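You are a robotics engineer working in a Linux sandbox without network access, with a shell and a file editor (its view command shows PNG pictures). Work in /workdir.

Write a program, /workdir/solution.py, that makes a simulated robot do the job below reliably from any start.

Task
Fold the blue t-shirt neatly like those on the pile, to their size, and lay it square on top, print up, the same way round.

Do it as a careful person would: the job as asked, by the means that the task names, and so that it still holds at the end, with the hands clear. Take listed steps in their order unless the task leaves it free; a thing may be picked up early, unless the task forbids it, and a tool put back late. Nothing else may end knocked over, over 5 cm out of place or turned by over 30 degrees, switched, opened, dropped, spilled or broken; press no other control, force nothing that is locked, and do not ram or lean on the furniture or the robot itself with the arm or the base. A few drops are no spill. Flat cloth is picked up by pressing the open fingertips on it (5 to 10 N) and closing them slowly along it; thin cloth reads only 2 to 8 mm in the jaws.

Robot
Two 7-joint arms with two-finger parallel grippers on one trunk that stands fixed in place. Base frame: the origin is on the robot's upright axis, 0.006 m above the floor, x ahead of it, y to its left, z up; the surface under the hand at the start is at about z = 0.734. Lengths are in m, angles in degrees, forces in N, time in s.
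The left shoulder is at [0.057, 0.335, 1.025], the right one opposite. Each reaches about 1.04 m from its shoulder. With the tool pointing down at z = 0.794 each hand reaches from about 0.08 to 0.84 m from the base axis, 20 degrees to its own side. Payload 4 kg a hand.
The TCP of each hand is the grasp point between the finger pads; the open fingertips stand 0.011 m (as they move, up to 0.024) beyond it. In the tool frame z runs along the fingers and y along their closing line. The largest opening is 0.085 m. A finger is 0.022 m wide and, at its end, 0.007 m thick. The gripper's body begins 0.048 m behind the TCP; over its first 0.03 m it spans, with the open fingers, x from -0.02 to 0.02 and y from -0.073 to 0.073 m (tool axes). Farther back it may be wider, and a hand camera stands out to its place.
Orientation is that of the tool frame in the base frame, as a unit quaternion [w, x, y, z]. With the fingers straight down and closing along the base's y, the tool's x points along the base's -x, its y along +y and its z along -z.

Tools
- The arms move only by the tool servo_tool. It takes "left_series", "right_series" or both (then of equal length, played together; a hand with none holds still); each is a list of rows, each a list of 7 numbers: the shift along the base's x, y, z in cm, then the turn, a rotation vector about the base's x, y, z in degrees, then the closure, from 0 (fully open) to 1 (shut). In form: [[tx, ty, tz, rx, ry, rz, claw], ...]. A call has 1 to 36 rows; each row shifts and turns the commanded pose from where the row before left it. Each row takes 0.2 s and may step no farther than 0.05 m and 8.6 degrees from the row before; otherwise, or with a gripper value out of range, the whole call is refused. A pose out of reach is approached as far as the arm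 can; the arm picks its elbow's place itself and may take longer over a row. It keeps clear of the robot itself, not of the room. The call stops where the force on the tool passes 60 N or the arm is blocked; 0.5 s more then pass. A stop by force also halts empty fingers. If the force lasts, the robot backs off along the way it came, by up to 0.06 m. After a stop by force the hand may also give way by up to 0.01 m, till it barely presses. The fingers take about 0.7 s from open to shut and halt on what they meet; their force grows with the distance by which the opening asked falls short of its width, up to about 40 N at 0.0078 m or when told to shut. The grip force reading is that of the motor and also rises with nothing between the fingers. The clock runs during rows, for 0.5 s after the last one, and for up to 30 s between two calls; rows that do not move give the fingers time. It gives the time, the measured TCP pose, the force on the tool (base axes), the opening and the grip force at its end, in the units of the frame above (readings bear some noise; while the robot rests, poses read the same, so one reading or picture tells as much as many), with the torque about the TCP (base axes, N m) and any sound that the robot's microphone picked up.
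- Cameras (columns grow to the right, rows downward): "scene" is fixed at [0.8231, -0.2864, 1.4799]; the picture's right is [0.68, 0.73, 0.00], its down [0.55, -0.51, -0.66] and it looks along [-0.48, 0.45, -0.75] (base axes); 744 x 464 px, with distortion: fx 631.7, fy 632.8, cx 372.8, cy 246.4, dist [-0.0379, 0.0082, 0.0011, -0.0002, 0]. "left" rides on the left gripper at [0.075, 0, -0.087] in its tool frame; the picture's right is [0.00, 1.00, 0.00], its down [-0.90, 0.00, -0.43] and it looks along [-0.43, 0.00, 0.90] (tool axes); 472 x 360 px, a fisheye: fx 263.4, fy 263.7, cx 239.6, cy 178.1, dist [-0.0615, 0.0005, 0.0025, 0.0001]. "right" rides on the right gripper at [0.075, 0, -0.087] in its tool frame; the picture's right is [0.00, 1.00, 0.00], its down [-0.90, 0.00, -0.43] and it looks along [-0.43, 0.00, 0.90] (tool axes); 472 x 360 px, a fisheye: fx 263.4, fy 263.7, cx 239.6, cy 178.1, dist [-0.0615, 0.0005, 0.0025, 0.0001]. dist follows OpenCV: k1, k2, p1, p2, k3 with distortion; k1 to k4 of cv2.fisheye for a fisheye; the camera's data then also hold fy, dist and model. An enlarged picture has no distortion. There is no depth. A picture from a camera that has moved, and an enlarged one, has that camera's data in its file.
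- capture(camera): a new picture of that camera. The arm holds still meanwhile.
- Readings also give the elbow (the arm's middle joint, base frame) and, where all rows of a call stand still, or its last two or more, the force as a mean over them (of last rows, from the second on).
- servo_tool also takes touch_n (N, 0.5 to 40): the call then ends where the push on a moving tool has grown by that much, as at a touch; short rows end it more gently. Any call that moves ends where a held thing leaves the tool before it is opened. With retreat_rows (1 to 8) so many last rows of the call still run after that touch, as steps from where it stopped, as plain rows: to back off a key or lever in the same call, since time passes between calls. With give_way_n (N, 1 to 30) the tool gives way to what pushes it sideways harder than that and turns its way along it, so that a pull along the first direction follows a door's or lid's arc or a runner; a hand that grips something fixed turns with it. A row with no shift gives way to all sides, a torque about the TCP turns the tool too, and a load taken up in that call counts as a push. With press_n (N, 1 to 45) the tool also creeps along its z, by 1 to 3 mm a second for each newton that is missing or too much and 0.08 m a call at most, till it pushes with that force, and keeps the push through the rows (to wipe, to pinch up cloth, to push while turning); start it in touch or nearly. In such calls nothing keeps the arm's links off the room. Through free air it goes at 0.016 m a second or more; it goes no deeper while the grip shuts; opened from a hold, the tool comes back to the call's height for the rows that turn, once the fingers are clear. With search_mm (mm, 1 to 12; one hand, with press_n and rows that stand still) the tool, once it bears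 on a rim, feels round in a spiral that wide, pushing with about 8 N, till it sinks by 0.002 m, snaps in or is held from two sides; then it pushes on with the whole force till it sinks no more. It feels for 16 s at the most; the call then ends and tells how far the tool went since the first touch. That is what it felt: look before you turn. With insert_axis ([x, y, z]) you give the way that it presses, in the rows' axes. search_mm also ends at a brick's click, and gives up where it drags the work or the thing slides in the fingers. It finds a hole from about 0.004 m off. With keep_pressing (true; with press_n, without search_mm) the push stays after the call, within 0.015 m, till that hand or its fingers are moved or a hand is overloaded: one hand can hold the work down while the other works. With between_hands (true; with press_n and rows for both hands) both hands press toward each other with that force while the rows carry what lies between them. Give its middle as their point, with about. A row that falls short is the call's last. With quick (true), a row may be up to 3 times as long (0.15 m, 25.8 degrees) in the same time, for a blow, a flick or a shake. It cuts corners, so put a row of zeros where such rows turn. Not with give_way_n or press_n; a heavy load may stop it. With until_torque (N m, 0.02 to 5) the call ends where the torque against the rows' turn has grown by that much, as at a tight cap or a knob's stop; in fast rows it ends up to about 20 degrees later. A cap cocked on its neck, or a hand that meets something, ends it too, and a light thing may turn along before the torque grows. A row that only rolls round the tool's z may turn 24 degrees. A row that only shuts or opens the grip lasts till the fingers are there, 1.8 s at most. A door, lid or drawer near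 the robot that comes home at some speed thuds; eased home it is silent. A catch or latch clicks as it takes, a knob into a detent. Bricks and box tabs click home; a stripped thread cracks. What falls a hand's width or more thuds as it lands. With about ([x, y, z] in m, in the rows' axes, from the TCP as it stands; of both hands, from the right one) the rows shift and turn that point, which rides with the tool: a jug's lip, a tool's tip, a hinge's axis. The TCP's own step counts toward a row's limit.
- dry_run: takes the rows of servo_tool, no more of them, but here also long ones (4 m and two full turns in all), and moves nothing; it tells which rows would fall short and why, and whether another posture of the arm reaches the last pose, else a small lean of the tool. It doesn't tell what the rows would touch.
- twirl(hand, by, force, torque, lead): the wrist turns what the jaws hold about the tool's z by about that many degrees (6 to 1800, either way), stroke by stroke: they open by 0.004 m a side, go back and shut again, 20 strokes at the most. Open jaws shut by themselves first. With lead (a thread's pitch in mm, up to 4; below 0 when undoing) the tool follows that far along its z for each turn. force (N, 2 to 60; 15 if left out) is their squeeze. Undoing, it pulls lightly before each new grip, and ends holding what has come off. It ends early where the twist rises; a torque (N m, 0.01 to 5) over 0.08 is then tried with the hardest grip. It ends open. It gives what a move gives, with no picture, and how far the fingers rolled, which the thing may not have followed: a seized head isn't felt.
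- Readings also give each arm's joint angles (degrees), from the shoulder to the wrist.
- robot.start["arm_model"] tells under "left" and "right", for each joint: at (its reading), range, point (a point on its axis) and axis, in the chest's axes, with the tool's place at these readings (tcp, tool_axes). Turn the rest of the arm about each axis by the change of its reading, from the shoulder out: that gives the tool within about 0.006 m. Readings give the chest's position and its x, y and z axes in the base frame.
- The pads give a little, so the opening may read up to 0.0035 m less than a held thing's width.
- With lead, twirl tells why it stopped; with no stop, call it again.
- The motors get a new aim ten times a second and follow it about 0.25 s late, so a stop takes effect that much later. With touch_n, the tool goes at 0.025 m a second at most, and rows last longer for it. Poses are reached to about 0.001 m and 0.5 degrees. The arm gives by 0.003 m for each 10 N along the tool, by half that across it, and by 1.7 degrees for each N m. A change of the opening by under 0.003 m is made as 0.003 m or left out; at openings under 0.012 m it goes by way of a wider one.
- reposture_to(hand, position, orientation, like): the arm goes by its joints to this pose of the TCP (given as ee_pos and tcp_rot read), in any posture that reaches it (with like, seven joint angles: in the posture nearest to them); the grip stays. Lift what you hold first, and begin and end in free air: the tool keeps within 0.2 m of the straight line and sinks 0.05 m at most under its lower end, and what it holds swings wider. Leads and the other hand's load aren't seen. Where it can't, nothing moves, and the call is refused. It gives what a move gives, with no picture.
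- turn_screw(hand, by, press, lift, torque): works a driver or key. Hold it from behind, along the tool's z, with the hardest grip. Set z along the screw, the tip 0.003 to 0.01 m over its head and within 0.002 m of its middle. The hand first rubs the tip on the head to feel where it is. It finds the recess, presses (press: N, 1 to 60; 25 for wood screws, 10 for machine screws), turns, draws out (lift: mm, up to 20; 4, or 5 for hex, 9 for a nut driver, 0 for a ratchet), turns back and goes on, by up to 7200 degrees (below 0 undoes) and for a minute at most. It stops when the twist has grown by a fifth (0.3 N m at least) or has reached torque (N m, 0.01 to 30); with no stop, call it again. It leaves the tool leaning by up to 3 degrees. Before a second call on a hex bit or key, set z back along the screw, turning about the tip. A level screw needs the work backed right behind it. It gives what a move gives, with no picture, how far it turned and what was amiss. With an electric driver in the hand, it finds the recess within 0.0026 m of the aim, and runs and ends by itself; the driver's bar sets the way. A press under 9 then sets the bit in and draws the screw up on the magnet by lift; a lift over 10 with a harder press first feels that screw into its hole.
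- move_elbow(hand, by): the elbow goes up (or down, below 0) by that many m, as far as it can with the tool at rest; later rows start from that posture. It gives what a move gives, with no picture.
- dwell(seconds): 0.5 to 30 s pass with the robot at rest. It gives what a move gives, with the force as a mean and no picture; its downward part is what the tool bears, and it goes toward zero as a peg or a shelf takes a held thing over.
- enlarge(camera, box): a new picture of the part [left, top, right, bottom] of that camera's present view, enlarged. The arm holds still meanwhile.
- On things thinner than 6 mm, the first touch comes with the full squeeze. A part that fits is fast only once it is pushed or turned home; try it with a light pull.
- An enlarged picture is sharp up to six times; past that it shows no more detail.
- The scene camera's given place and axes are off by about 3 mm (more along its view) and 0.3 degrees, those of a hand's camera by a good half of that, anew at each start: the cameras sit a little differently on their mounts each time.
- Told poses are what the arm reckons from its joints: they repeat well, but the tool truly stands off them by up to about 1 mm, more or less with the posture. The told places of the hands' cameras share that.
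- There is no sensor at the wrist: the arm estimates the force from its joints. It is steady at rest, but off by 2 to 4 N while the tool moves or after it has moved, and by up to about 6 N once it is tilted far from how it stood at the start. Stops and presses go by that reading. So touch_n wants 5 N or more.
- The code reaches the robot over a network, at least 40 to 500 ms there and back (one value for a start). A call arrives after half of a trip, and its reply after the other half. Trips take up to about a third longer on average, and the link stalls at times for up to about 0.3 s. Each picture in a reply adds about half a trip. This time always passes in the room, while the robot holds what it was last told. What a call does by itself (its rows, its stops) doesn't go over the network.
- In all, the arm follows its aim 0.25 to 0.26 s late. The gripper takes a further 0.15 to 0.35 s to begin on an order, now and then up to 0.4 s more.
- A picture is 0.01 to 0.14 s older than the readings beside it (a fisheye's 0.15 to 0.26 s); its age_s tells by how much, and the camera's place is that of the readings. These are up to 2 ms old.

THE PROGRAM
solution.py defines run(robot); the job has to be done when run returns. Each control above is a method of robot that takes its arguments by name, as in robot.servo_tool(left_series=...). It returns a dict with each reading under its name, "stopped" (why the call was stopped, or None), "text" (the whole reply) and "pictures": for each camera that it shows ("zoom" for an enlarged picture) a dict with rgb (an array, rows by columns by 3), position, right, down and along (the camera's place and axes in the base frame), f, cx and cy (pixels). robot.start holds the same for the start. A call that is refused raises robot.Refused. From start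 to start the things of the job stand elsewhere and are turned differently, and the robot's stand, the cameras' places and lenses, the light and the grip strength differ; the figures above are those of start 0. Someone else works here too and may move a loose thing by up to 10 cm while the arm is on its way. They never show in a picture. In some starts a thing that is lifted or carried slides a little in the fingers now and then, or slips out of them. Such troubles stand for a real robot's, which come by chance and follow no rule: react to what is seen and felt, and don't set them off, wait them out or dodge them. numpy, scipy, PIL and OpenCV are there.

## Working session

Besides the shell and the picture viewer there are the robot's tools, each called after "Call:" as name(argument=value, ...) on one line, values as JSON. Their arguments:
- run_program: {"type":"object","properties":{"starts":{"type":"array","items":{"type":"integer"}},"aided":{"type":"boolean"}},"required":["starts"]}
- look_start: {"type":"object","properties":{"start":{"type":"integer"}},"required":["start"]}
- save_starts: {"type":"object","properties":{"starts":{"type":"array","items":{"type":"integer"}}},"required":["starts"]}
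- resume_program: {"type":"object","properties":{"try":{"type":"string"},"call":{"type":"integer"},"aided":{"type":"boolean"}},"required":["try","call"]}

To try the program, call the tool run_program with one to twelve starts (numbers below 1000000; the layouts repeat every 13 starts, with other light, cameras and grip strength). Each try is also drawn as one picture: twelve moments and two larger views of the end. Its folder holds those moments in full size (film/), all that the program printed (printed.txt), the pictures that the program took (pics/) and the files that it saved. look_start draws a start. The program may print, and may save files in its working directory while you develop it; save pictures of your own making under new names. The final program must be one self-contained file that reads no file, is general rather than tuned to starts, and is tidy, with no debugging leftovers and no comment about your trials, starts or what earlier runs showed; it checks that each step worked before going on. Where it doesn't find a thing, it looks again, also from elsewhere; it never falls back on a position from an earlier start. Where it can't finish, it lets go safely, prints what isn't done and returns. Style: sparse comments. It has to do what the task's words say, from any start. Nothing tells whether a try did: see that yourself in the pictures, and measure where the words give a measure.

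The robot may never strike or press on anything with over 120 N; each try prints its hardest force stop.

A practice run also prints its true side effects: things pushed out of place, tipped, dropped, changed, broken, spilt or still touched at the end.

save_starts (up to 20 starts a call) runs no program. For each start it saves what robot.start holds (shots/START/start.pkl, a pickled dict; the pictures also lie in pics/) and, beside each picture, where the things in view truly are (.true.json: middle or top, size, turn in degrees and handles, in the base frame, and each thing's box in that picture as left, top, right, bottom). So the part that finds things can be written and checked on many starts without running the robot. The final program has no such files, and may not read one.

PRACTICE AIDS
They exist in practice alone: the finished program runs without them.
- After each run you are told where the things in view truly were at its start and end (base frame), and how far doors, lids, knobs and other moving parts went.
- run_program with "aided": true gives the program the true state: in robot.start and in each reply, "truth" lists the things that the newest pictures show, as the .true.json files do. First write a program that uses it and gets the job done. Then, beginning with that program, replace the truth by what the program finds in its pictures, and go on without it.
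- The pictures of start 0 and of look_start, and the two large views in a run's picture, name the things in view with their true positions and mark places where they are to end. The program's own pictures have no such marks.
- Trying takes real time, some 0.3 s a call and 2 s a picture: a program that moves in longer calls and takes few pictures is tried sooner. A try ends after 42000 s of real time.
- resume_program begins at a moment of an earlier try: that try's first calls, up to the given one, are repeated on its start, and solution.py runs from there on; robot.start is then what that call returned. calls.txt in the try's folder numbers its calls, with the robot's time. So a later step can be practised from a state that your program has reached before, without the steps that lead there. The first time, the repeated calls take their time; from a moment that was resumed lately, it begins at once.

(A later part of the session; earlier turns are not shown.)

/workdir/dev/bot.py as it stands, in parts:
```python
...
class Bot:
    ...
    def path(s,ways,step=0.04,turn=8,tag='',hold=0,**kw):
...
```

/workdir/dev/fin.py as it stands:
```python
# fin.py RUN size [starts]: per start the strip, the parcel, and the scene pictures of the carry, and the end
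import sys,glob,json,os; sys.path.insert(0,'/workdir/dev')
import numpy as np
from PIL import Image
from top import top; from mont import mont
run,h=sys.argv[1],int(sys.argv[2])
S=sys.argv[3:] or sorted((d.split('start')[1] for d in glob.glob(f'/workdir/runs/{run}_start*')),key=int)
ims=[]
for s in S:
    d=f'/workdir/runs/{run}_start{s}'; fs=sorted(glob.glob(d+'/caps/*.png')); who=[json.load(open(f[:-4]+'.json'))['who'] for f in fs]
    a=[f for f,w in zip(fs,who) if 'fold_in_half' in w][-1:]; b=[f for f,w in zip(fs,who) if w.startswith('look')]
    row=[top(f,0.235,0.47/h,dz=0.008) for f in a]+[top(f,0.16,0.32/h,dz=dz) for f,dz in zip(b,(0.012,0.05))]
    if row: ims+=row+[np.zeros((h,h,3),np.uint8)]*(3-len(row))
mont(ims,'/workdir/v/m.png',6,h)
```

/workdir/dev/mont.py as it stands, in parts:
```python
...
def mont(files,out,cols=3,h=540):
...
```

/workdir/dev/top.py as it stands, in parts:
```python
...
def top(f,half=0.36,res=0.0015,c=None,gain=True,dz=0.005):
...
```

Call:
run_program(starts=[286,287,289,290,291,292,293,294,295,296,297,298], aided=true)

```text
start 286: the program ran to its end; ended at 351 s after 139 calls; force stops 0; side effects: none; picture: runs/016_start286/film.png
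truly, at the start (base frame, m): blue t-shirt middle [0.675, 0.111, 0.763], its own corners (two of the hem, then the upper outer ends) [[0.691, 0.1, 0.739], [0.672, 0.165, 0.739], [0.66, 0.205, 0.743], [0.721, 0.024, 0.738]], the middle of its top edge [0.703, 0.223, 0.739], 24% lying open; folded blue t-shirt middle [0.559, -0.164, 0.769], turned -96.0 degrees; folded blue t-shirt middle [0.569, -0.164, 0.747], turned -99.0 degrees
truly, at the end (base frame, m): blue t-shirt middle [0.553, -0.158, 0.793], its own corners (two of the hem, then the upper outer ends) [[0.668, -0.166, 0.795], [0.649, -0.204, 0.794], [0.573, -0.11, 0.789], [0.546, -0.196, 0.792]], the middle of its top edge [0.644, -0.18, 0.803], 26% lying open

start 287: the program ran to its end; ended at 329 s after 137 calls; force stops 0; side effects: none; picture: runs/016_start287/film.png
truly, at the start (base frame, m): blue t-shirt middle [0.441, -0.018, 0.773], its own corners (two of the hem, then the upper outer ends) [[0.459, -0.025, 0.748], [0.426, 0.033, 0.748], [0.405, 0.069, 0.752], [0.506, -0.093, 0.748]], the middle of its top edge [0.443, 0.097, 0.749], 24% lying open; folded blue t-shirt middle [0.444, -0.384, 0.778], turned -92.0 degrees; folded blue t-shirt middle [0.455, -0.381, 0.757], turned -95.0 degrees
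truly, at the end (base frame, m): blue t-shirt middle [0.437, -0.374, 0.802], its own corners (two of the hem, then the upper outer ends) [[0.545, -0.354, 0.801], [0.528, -0.413, 0.809], [0.461, -0.327, 0.805], [0.443, -0.416, 0.802]], the middle of its top edge [0.532, -0.386, 0.807], 26% lying open

start 289: the program ran to its end; ended at 330 s after 131 calls; force stops 0; side effects: none; picture: runs/016_start289/film.png
truly, at the start (base frame, m): blue t-shirt middle [0.636, 0.013, 0.764], its own corners (two of the hem, then the upper outer ends) [[0.654, 0.005, 0.739], [0.624, 0.065, 0.739], [0.604, 0.102, 0.743], [0.697, -0.065, 0.739]], the middle of its top edge [0.644, 0.128, 0.74], 24% lying open; folded blue t-shirt middle [0.563, -0.295, 0.769], turned -69.0 degrees; folded blue t-shirt middle [0.57, -0.291, 0.748], turned -71.0 degrees
truly, at the end (base frame, m): blue t-shirt middle [0.546, -0.313, 0.798], its own corners (two of the hem, then the upper outer ends) [[0.641, -0.215, 0.798], [0.656, -0.272, 0.797], [0.544, -0.25, 0.796], [0.565, -0.332, 0.792]], the middle of its top edge [0.61, -0.361, 0.806], 27% lying open

start 290: the program ran to its end; ended at 351 s after 139 calls; force stops 0; side effects: none; picture: runs/016_start290/film.png
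truly, at the start (base frame, m): blue t-shirt middle [0.605, 0.076, 0.769], its own corners (two of the hem, then the upper outer ends) [[0.622, 0.07, 0.744], [0.587, 0.126, 0.744], [0.565, 0.162, 0.748], [0.672, 0.004, 0.744]], the middle of its top edge [0.602, 0.191, 0.745], 24% lying open; folded blue t-shirt middle [0.579, -0.268, 0.774], turned -117.0 degrees; folded blue t-shirt middle [0.588, -0.265, 0.753], turned -119.0 degrees
truly, at the end (base frame, m): blue t-shirt middle [0.536, -0.281, 0.805], its own corners (two of the hem, then the upper outer ends) [[0.653, -0.263, 0.794], [0.628, -0.312, 0.813], [0.551, -0.228, 0.814], [0.533, -0.315, 0.81]], the middle of its top edge [0.562, -0.349, 0.825], 24% lying open

start 291: the program ran to its end; ended at 360 s after 142 calls; force stops 0; side effects: none; picture: runs/016_start291/film.png
truly, at the start (base frame, m): blue t-shirt middle [0.68, 0.039, 0.756], its own corners (two of the hem, then the upper outer ends) [[0.697, 0.03, 0.732], [0.671, 0.092, 0.732], [0.654, 0.13, 0.736], [0.735, -0.043, 0.731]], the middle of its top edge [0.695, 0.153, 0.732], 24% lying open; folded blue t-shirt middle [0.573, -0.387, 0.762], turned -87.0 degrees; folded blue t-shirt middle [0.585, -0.377, 0.74], turned -90.0 degrees
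truly, at the end (base frame, m): blue t-shirt middle [0.566, -0.386, 0.784], its own corners (two of the hem, then the upper outer ends) [[0.668, -0.349, 0.788], [0.653, -0.398, 0.789], [0.574, -0.347, 0.777], [0.558, -0.427, 0.784]], the middle of its top edge [0.649, -0.4, 0.79], 27% lying open

start 292: the program ran to its end; ended at 335 s after 135 calls; force stops 0; side effects: none; picture: runs/016_start292/film.png
truly, at the start (base frame, m): blue t-shirt middle [0.589, -0.128, 0.759], its own corners (two of the hem, then the upper outer ends) [[0.602, -0.142, 0.734], [0.598, -0.075, 0.735], [0.595, -0.033, 0.739], [0.614, -0.223, 0.734]], the middle of its top edge [0.641, -0.025, 0.735], 24% lying open; folded blue t-shirt middle [0.52, -0.376, 0.764], turned -87.0 degrees; folded blue t-shirt middle [0.532, -0.367, 0.743], turned -90.0 degrees
truly, at the end (base frame, m): blue t-shirt middle [0.512, -0.363, 0.787], its own corners (two of the hem, then the upper outer ends) [[0.617, -0.34, 0.786], [0.611, -0.39, 0.784], [0.525, -0.317, 0.785], [0.52, -0.4, 0.787]], the middle of its top edge [0.616, -0.368, 0.786], 27% lying open

start 293: the program ran to its end; ended at 358 s after 145 calls; force stops 0; side effects: none; picture: runs/016_start293/film.png
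truly, at the start (base frame, m): blue t-shirt middle [0.629, 0.029, 0.767], its own corners (two of the hem, then the upper outer ends) [[0.642, 0.015, 0.743], [0.638, 0.082, 0.743], [0.634, 0.124, 0.747], [0.656, -0.066, 0.742]], the middle of its top edge [0.68, 0.132, 0.743], 24% lying open; folded blue t-shirt middle [0.611, -0.261, 0.773], turned -114.0 degrees; folded blue t-shirt middle [0.621, -0.258, 0.751], turned -117.0 degrees
truly, at the end (base frame, m): blue t-shirt middle [0.591, -0.269, 0.803], its own corners (two of the hem, then the upper outer ends) [[0.705, -0.277, 0.792], [0.669, -0.327, 0.789], [0.615, -0.224, 0.806], [0.599, -0.295, 0.795]], the middle of its top edge [0.603, -0.347, 0.808], 25% lying open

start 294: the program ran to its end; ended at 353 s after 132 calls; force stops 0; side effects: none; picture: runs/016_start294/film.png
truly, at the start (base frame, m): blue t-shirt middle [0.622, 0.11, 0.774], its own corners (two of the hem, then the upper outer ends) [[0.638, 0.1, 0.75], [0.616, 0.164, 0.75], [0.602, 0.203, 0.754], [0.672, 0.025, 0.75]], the middle of its top edge [0.645, 0.223, 0.75], 24% lying open; folded blue t-shirt middle [0.616, -0.235, 0.78], turned -80.0 degrees; folded blue t-shirt middle [0.626, -0.223, 0.759], turned -82.0 degrees
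truly, at the end (base frame, m): blue t-shirt middle [0.597, -0.253, 0.808], its own corners (two of the hem, then the upper outer ends) [[0.694, -0.188, 0.81], [0.721, -0.245, 0.803], [0.598, -0.193, 0.81], [0.609, -0.284, 0.816]], the middle of its top edge [0.657, -0.31, 0.813], 28% lying open

start 295: the program ran to its end; ended at 338 s after 138 calls; force stops 0; side effects: none; picture: runs/016_start295/film.png
truly, at the start (base frame, m): blue t-shirt middle [0.622, 0.173, 0.76], its own corners (two of the hem, then the upper outer ends) [[0.641, 0.175, 0.735], [0.583, 0.21, 0.735], [0.547, 0.231, 0.739], [0.715, 0.14, 0.735]], the middle of its top edge [0.567, 0.273, 0.735], 24% lying open; folded blue t-shirt middle [0.616, -0.202, 0.765], turned -84.0 degrees; folded blue t-shirt middle [0.625, -0.198, 0.744], turned -86.0 degrees
truly, at the end (base frame, m): blue t-shirt middle [0.608, -0.199, 0.788], its own corners (two of the hem, then the upper outer ends) [[0.712, -0.164, 0.798], [0.722, -0.242, 0.792], [0.605, -0.151, 0.786], [0.611, -0.241, 0.786]], the middle of its top edge [0.703, -0.195, 0.784], 27% lying open

start 296: the program ran to its end; ended at 359 s after 152 calls; force stops 0; side effects: none; picture: runs/016_start296/film.png
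truly, at the start (base frame, m): blue t-shirt middle [0.626, -0.236, 0.767], its own corners (two of the hem, then the upper outer ends) [[0.644, -0.235, 0.742], [0.59, -0.197, 0.742], [0.555, -0.173, 0.746], [0.716, -0.276, 0.742]], the middle of its top edge [0.578, -0.132, 0.743], 24% lying open; folded blue t-shirt middle [0.642, -0.68, 0.772], turned -62.0 degrees; folded blue t-shirt middle [0.648, -0.674, 0.751], turned -65.0 degrees
truly, at the end (base frame, m): blue t-shirt middle [0.648, -0.69, 0.793], its own corners (two of the hem, then the upper outer ends) [[0.729, -0.596, 0.795], [0.75, -0.667, 0.793], [0.65, -0.634, 0.789], [0.653, -0.722, 0.794]], the middle of its top edge [0.746, -0.665, 0.794], 29% lying open

start 297: the program ran to its end; ended at 375 s after 138 calls; force stops 0; side effects: none; picture: runs/016_start297/film.png
truly, at the start (base frame, m): blue t-shirt middle [0.622, -0.132, 0.77], its own corners (two of the hem, then the upper outer ends) [[0.639, -0.139, 0.746], [0.605, -0.081, 0.746], [0.583, -0.045, 0.75], [0.688, -0.205, 0.745]], the middle of its top edge [0.621, -0.017, 0.746], 24% lying open; folded blue t-shirt middle [0.56, -0.452, 0.776], turned -71.0 degrees
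truly, at the end (base frame, m): blue t-shirt middle [0.57, -0.444, 0.801], its own corners (two of the hem, then the upper outer ends) [[0.628, -0.401, 0.79], [0.671, -0.452, 0.791], [0.594, -0.384, 0.799], [0.596, -0.464, 0.796]], the middle of its top edge [0.67, -0.398, 0.79], 27% lying open

start 298: the program ran to its end; ended at 361 s after 136 calls; force stops 0; side effects: none; picture: runs/016_start298/film.png
truly, at the start (base frame, m): blue t-shirt middle [0.623, -0.055, 0.767], its own corners (two of the hem, then the upper outer ends) [[0.641, -0.062, 0.743], [0.609, -0.003, 0.743], [0.589, 0.034, 0.747], [0.686, -0.131, 0.742]], the middle of its top edge [0.628, 0.06, 0.743], 24% lying open; folded blue t-shirt middle [0.688, -0.301, 0.773], turned -94.0 degrees; folded blue t-shirt middle [0.698, -0.304, 0.751], turned -97.0 degrees
truly, at the end (base frame, m): blue t-shirt middle [0.683, -0.297, 0.796], its own corners (two of the hem, then the upper outer ends) [[0.783, -0.279, 0.8], [0.777, -0.329, 0.788], [0.697, -0.256, 0.79], [0.685, -0.346, 0.796]], the middle of its top edge [0.791, -0.309, 0.79], 26% lying open
```

```bash
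cd /workdir && cp -r src dev/src_016 && python3 dev/fin.py 016 300; for d in runs/016_*; do echo == $d; grep -h "^crease\|^strip\|^parcel\|^stack" $d/log.txt | cut -c1-150; grep "^pinch" $d/log.txt | tail -n 3; done
```

```text
== runs/016_start286
crease [ 0.125 -0.001 -0.122  1.169 -0.091 -0.098]
strip -0.009 0.431 [ 0.094 -0.085] [ 0.093 -0.092] [ 0.092 -0.094]
parcel [0.003 0.001] 2.6 [0.224 0.186 0.913]
stack 0 19 
pinch 0 l off 0.0 lean 13 w 5.1 r off 0.1 lean -1 w 7.2
pinch 0.005 l off -1.6 lean 13 w 5.1
pinch 0.01 l off -1.1 lean 13 w 6.1
== runs/016_start287
crease [ 0.018 -0.001 -0.016  0.774 -0.095 -0.099]
strip -0.004 0.43 [ 0.091 -0.091] [ 0.089 -0.098] [ 0.088 -0.102]
parcel [ 0.001 -0.   ] 1.1 [0.229 0.19  0.916]
stack 0 18 
pinch 0 l off -0.6 lean 1 w 4.1 r off -0.3 lean 13 w 4.1
pinch 0 l off -0.9 lean 7 w 3.7 r off -0.0 lean -3 w 6.1
pinch 0.005 l off -1.6 lean 7 w 7.5
== runs/016_start289
crease [ 0.118 -0.002 -0.114  0.646 -0.097 -0.096]
strip -0.006 0.434 [ 0.089 -0.097] [ 0.092 -0.1  ] [ 0.089 -0.106]
parcel [0.002 0.002] 1.8 [0.225 0.192 0.901]
stack 0 13 
pinch 0 l off 1.8 lean -4 w 2.6 r off 2.6 lean 8 w 3.5
pinch 0 l off -0.1 lean 4 w 3.5 r off -0.6 lean 27 w 1.9
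pinch 0 l off -0.9 lean 7 w 6.1 r off 0.3 lean -2 w 8.0
== runs/016_start290
crease [ 0.076 -0.002 -0.074  1.611 -0.092 -0.102]
strip -0.004 0.432 [ 0.085 -0.089] [ 0.086 -0.096] [ 0.082 -0.099]
parcel [ 0.004 -0.   ] 4.5 [0.218 0.185 0.908]
stack 0 25 
pinch 0 l off 1.3 lean 6 w 3.3 r off -0.3 lean -3 w 6.9
pinch 0.005 l off -0.2 lean 6 w 3.6
pinch 0.01 l off -0.9 lean 6 w 1.7
== runs/016_start291
crease [ 0.138  0.002 -0.129 -0.173 -0.103 -0.094]
strip -0.004 0.43 [ 0.078 -0.104] [ 0.088 -0.099] [ 0.089 -0.099]
parcel [ 0.002 -0.003] 1.2 [0.229 0.193 0.905]
stack 0 26 
pinch 0 l off -0.6 lean 10 w 4.0 r off -0.9 lean 1 w 7.2
pinch 0.005 l off -1.1 lean 10 w 4.4
pinch 0.01 l off -1.5 lean 10 w 5.5
== runs/016_start292
crease [ 0.101 -0.002 -0.1    2.393 -0.09  -0.106]
strip -0.008 0.431 [ 0.092 -0.088] [ 0.091 -0.096] [ 0.089 -0.102]
parcel [-0. -0.] -0.4 [0.23  0.19  0.919]
stack 0 20 
pinch 0 l off -0.1 lean 0 w 4.4 r off -1.2 lean -13 w 3.6
pinch 0 l off -0.5 lean 6 w 4.4 r off -0.5 lean -2 w 7.6
pinch 0.005 l off -1.5 lean 6 w 5.6
== runs/016_start293
crease [ 0.136  0.001 -0.133  0.668 -0.088 -0.094]
strip -0.004 0.437 [ 0.109 -0.08 ] [ 0.08  -0.109] [ 0.058 -0.135]
parcel [0.004 0.006] -6.7 [0.224 0.19  0.896]
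stack 0 24 
pinch 0 l off -1.4 lean 4 w 6.6 r off -0.8 lean -2 w 5.1
pinch 0.005 r off -1.1 lean -2 w 5.1
pinch 0.01 r off -2.6 lean -2 w 5.9
== runs/016_start294
crease [ 0.111 -0.002 -0.114  2.205 -0.087 -0.098]
strip -0.006 0.43 [ 0.098 -0.084] [ 0.091 -0.091] [ 0.09  -0.096]
parcel [ 0.005 -0.001] 2.5 [0.217 0.187 0.904]
stack 0 16 
pinch 0 l off 1.5 lean -2 w 3.2 r off 2.2 lean 18 w 3.2
pinch 0 l off -0.5 lean -0 w 4.4 r off 0.3 lean 24 w 3.2
pinch 0 l off -0.8 lean 8 w 7.1 r off -0.0 lean -3 w 7.1
== runs/016_start295
crease [ 0.106 -0.001 -0.098  0.419 -0.088 -0.096]
strip -0.005 0.434 [ 0.098 -0.086] [ 0.093 -0.096] [ 0.086 -0.106]
parcel [-0.003 -0.002] -0.5 [0.223 0.192 0.907]
stack 0 15 
pinch 0 l off -0.3 lean 7 w 4.6 r off 0.5 lean -27 w 4.2
pinch 0 l off -0.5 lean 10 w 4.9 r off 0.9 lean -2 w 6.8
pinch 0.005 l off -1.0 lean 10 w 6.8
== runs/016_start296
crease [ 0.126  0.001 -0.116  0.118 -0.103 -0.105]
strip -0.006 0.432 [ 0.084 -0.099] [ 0.09  -0.101] [ 0.09  -0.103]
parcel [0.001 0.001] 0.5 [0.229 0.193 0.907]
stack 0.12 144 
pinch 0.01 l off -3.9 lean 31 w 3.2
pinch 0 r off 4.5 lean 2 w 3.6
pinch 0.005 r off 1.6 lean 2 w 5.6
== runs/016_start297
crease [ 0.125  0.002 -0.136  2.988 -0.078 -0.096]
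strip -0.005 0.431 [ 0.098 -0.077] [ 0.096 -0.086] [ 0.094 -0.094]
parcel [-0.003  0.   ] -1.7 [0.232 0.186 0.911]
stack 0 47 
pinch 0 l off -1.5 lean 16 w 2.8 r off 0.1 lean 1 w 5.3
pinch 0.005 l off -2.0 lean 16 w 3.7 r off -0.9 lean 1 w 4.7
pinch 0.01 l off -2.9 lean 16 w 4.7 r off -0.4 lean 1 w 7.1
== runs/016_start298
crease [ 0.12   0.    -0.118  1.22  -0.098 -0.095]
strip -0.006 0.432 [ 0.086 -0.098] [ 0.091 -0.092] [ 0.091 -0.093]
parcel [-0.    -0.001] 1.2 [0.229 0.189 0.915]
stack 0 33 
pinch 0 l off -0.3 lean -1 w 3.5 r off -0.5 lean 9 w 3.3
pinch 0 l off -0.2 lean 10 w 3.3 r off 0.2 lean -0 w 7.3
pinch 0.005 l off -0.7 lean 10 w 6.4
```

View /workdir/v/m.png

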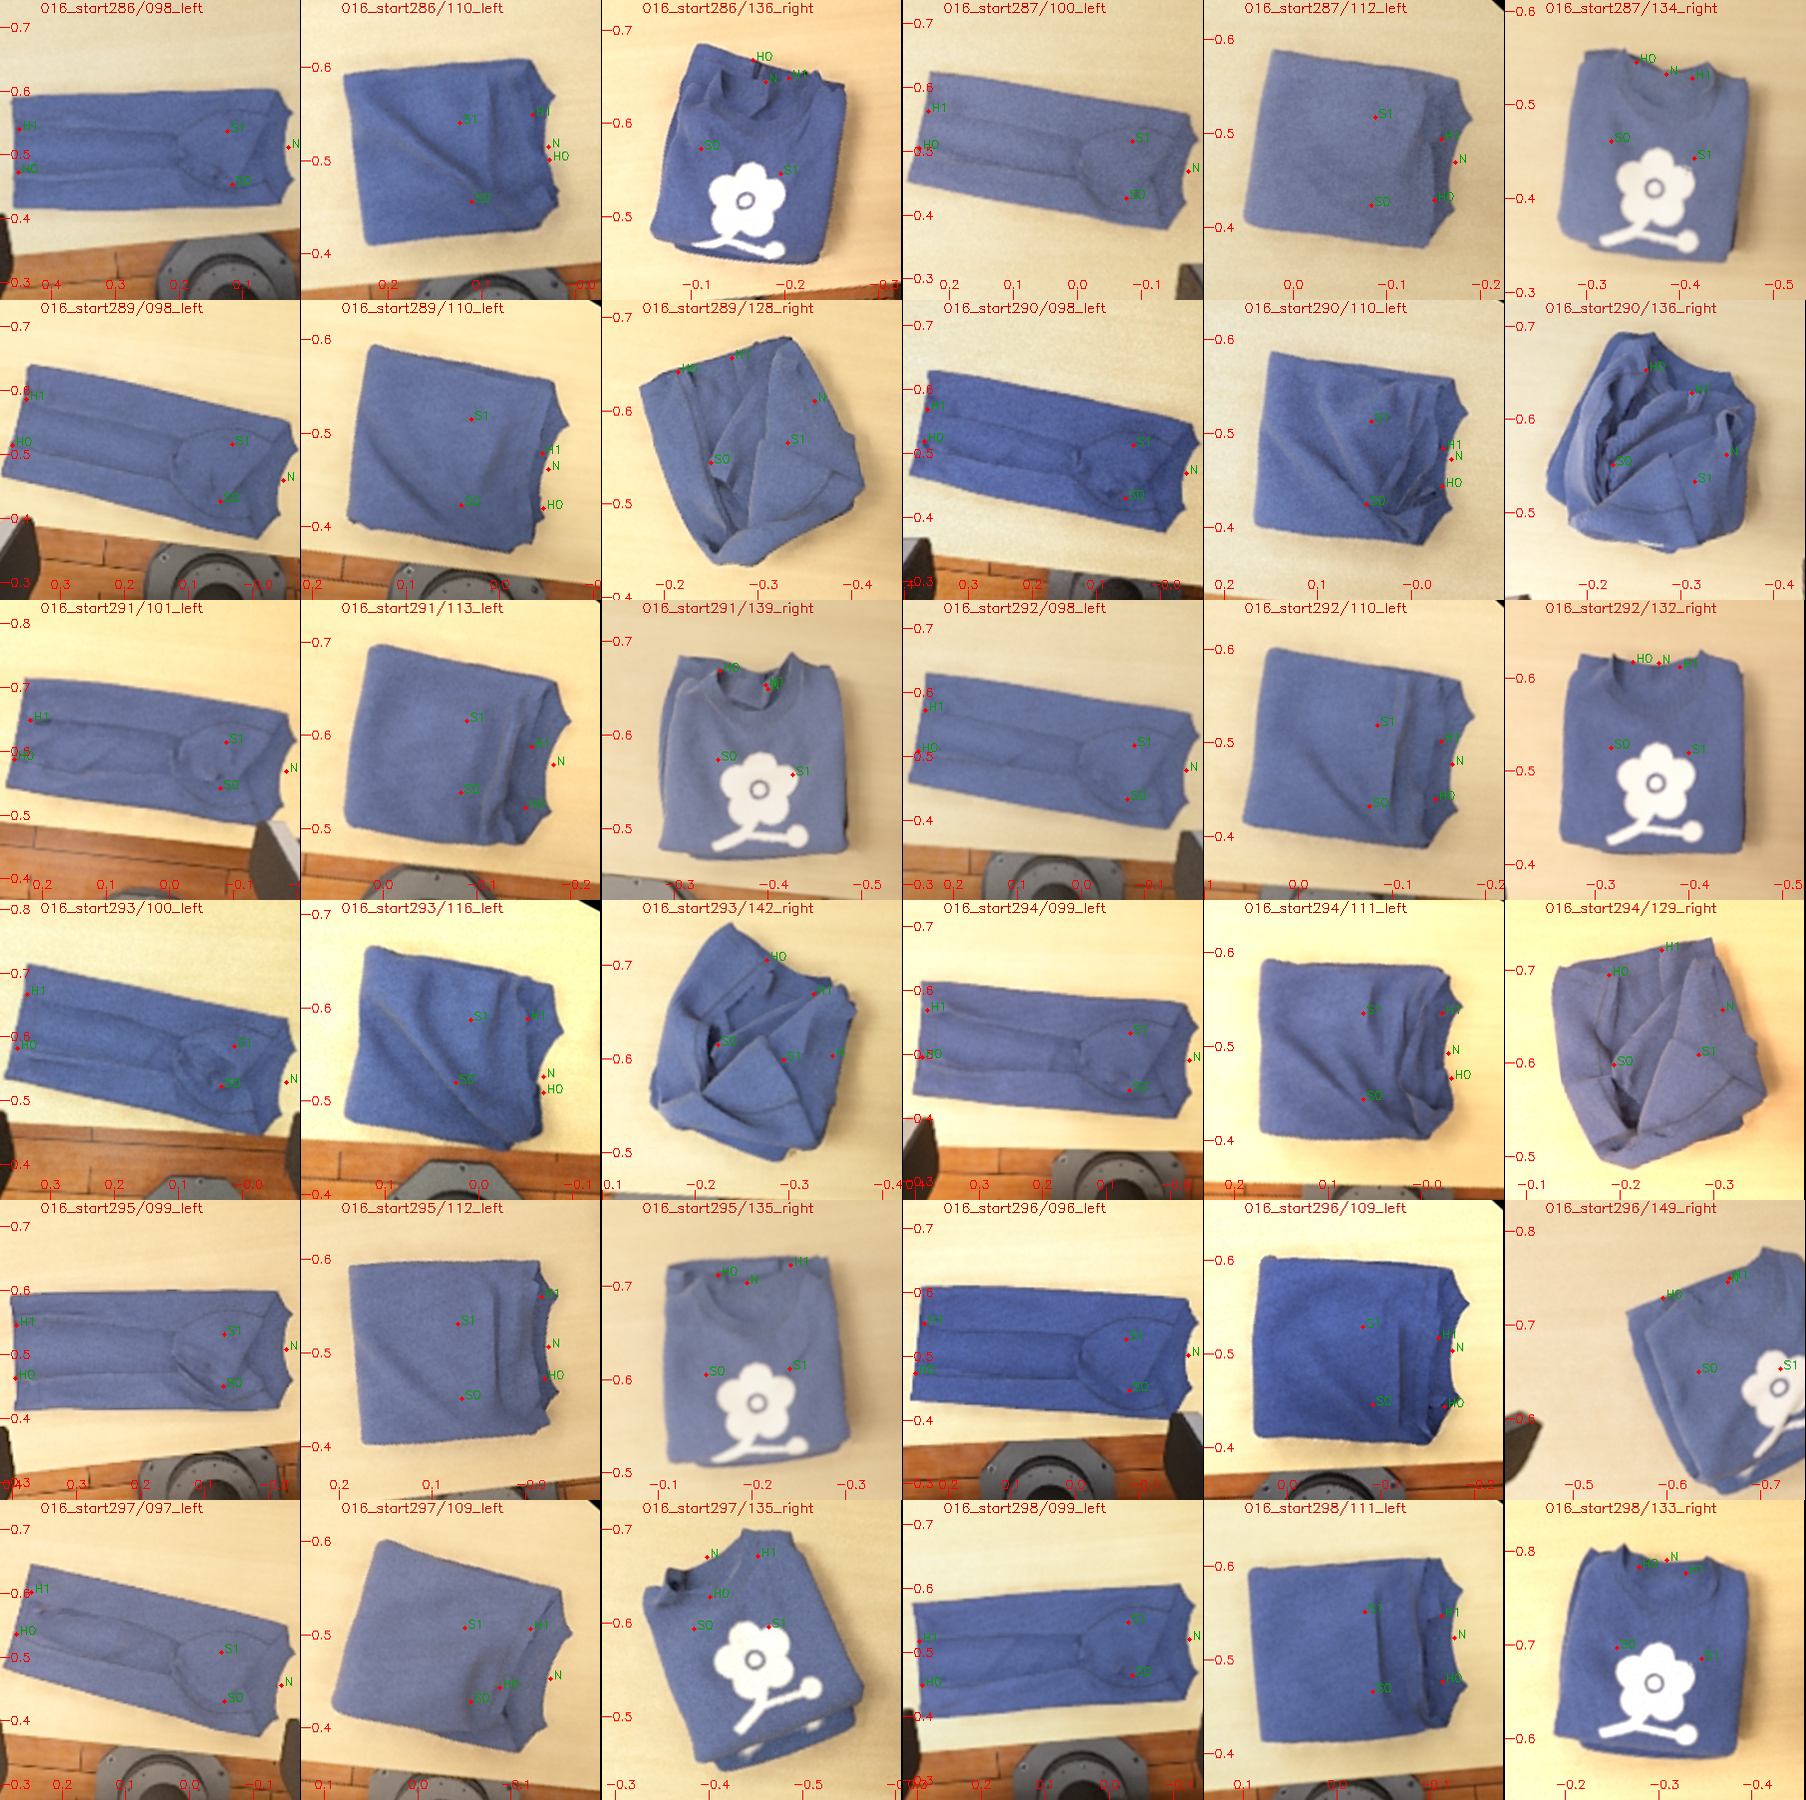

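```bash
cd /workdir && for d in runs/016_*; do echo == $d; awk '/^strip/{p=1} /^parcel/{p=0} p' $d/log.txt | grep "^work\|^pinch" | cut -c1-190; done; cat dev/top.py dev/mont.py; python3 - <<'EOF'
import sys; sys.path.insert(0,'dev')
from top import top; from mont import mont
fs=['286/caps/110','289/caps/110','290/caps/110','294/caps/111','292/caps/110','298/caps/111']
mont([top(f'runs/016_start{f}_left.png',0.13,0.26/520,dz=0.012) for f in fs],'v/m.png',3,520)
EOF
```

```text
== runs/016_start286
work 32 {'left': (181, array([ 0., -7.]), array([-0.,  7.])), 'right': (232, array([24., 20.]), array([10., 12.]))}
pinch 0 l off -0.5 lean 0 w 4.0 r off -0.6 lean 30 w 3.2
== runs/016_start287
work 13 {'left': (170, array([ 0., -7.]), array([-5., -7.])), 'right': (177, array([13., -8.]), array([ 6., -1.]))}
pinch 0 l off -0.6 lean 1 w 4.1 r off -0.3 lean 13 w 4.1
== runs/016_start289
work 31 {'left': (168, array([ 3., -8.]), array([3., 5.])), 'right': (213, array([26.,  9.]), array([21., 16.]))}
pinch 0 l off -0.1 lean 4 w 3.5 r off -0.6 lean 27 w 1.9
== runs/016_start290
work 33 {'left': (168, array([-0., -7.]), array([-1.,  1.])), 'right': (221, array([23., 11.]), array([10.,  8.]))}
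pinch 0 l off -0.2 lean 1 w 3.6 r off -1.0 lean 24 w 3.3
== runs/016_start291
work 23 {'left': (173, array([ 4., -8.]), array([12., -9.])), 'right': (363, array([24., -6.]), array([ 7., 13.]))}
pinch 0 l off -0.6 lean 4 w 3.6 r off -1.8 lean -23 w 3.6
== runs/016_start292
work 12 {'left': (171, array([-1., -7.]), array([1., 0.])), 'right': (363, array([13., -6.]), array([ 2., 15.]))}
pinch 0 l off -0.1 lean 0 w 4.4 r off -1.2 lean -13 w 3.6
== runs/016_start293
work 34 {'left': (169, array([ 4., -8.]), array([ 5., -2.])), 'right': (205, array([33.,  7.]), array([15.,  1.]))}
pinch 0 l off -0.9 lean 6 w 0.0 r off -1.4 lean 33 w 4.3
pinch 0.005 l off -0.5 lean 6 w 1.6
== runs/016_start294
work 25 {'left': (175, array([-1., -7.]), array([-1.,  6.])), 'right': (223, array([22., 11.]), array([ 8., 12.]))}
pinch 0 l off -0.5 lean -0 w 4.4 r off 0.3 lean 24 w 3.2
== runs/016_start295
work 35 {'left': (176, array([ 6., -8.]), array([2., 5.])), 'right': (387, array([28.,  6.]), array([13.,  3.]))}
pinch 0 l off -0.3 lean 7 w 4.6 r off 0.5 lean -27 w 4.2
== runs/016_start296
work 9 {'left': (176, array([-1., -7.]), array([ 2., -2.])), 'right': (356, array([ 9., -8.]), array([ 2., 13.]))}
pinch 0 l off -0.7 lean -1 w 3.6 r off -1.7 lean -10 w 4.0
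== runs/016_start297
work 18 {'left': (167, array([ 2., -8.]), array([-1., -6.])), 'right': (193, array([18., -3.]), array([11., -3.]))}
pinch 0 l off -0.8 lean 4 w 4.3 r off -0.4 lean 16 w 1.9
== runs/016_start298
work 7 {'left': (184, array([-0., -7.]), array([-2., -2.])), 'right': (196, array([10., -4.]), array([ 5., 16.]))}
pinch 0 l off -0.3 lean -1 w 3.5 r off -0.5 lean 9 w 3.3
# top.py cols size  files... : top views around the shirt with true keypoints
import sys,json; sys.path.insert(0,'/workdir/dev')
import numpy as np, cv2
from cam import *; from mont import mont
def top(f,half=0.36,res=0.0015,c=None,gain=True,dz=0.005):
    p=load(f); tr=[t for t in json.loads(p['truth']) or [] if 'neck' in t] if 'truth' in p else []
    if c is None:
        if 0: pass
        else:
            import sol
            v=sol.View(p,p['z']+dz); box=sol.fill([[0.2,-0.6],[1,-0.6],[1,0.7],[0.2,0.7]]); g=v.garments(box); c=sol.places(g[0]).mean(0) if g else np.array([0.6,0])
    k=dict(x0=c[0]-half,x1=c[0]+half,y0=c[1]-half,y1=c[1]+half,res=res)
    im=ortho(p,p['z']+dz,**k)
    if gain:
        b=(im[...,2].astype(int)-im[...,0]>8); m=np.median(im[...,2][b]) if b.any() else 100
        im=np.clip(255*(im/255.)**(np.log(150/255)/np.log(max(m,10)/255)),0,255).astype(np.uint8)
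    for x in np.arange(np.ceil(k['x0']*10)/10,k['x1'],0.1): r=int((k['x1']-x)/res); im[r,:10]=(255,0,0); cv2.putText(im,f'{x:.1f}',(10,r+4),0,0.4,(255,0,0))
    for y in np.arange(np.ceil(k['y0']*10)/10,k['y1'],0.1): q=min(int((k['y1']-y)/res),im.shape[1]-1); im[-10:,q]=(255,0,0); cv2.putText(im,f'{y:.1f}',(q-10,im.shape[0]-12),0,0.4,(255,0,0))
    for t in tr:
        for n,q in zip(['H0','H1','S0','S1','N'],t['own_corners']+[t['neck']]):
            u=(int((k['y1']-q[1])/res),int((k['x1']-q[0])/res)); cv2.circle(im,u,2,(255,0,0),-1); cv2.putText(im,n,(u[0]+3,u[1]),0,0.4,(0,160,0))
    cv2.putText(im,f.split('runs/')[-1].replace('caps/','')[:-4],(40,12),0,0.45,(200,0,0))
    return im
if __name__=='__main__':
    import os
    half=float(os.environ.get('H',0.36)); h=int(sys.argv[2])
    mont([top(f,half,2*half/h,dz=float(os.environ.get('DZ',0.005))) for f in sys.argv[3:]],'/workdir/v/m.png',int(sys.argv[1]),h)
import sys
from PIL import Image, ImageDraw
def mont(files,out,cols=3,h=540):
    ims=[Image.open(f).convert('RGB') if isinstance(f,str) else Image.fromarray(f) for f in files]
    ims=[i.resize((int(i.width*h/i.height),h),Image.LANCZOS) for i in ims]
    w=max(i.width for i in ims); rows=(len(ims)+cols-1)//cols
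    W=Image.new('RGB',(w*min(cols,len(ims)),h*rows))
    for k,i in enumerate(ims):
        if isinstance(files[k],str): ImageDraw.Draw(i).text((3,3),files[k].replace('runs/','').replace('pics/',''),fill=(0,255,0))
        W.paste(i,(k%cols*w,k//cols*h))
    W.save(out)
if __name__=='__main__':
    mont(sys.argv[3:],'/workdir/v/m.png',int(sys.argv[1]),int(sys.argv[2]))
```

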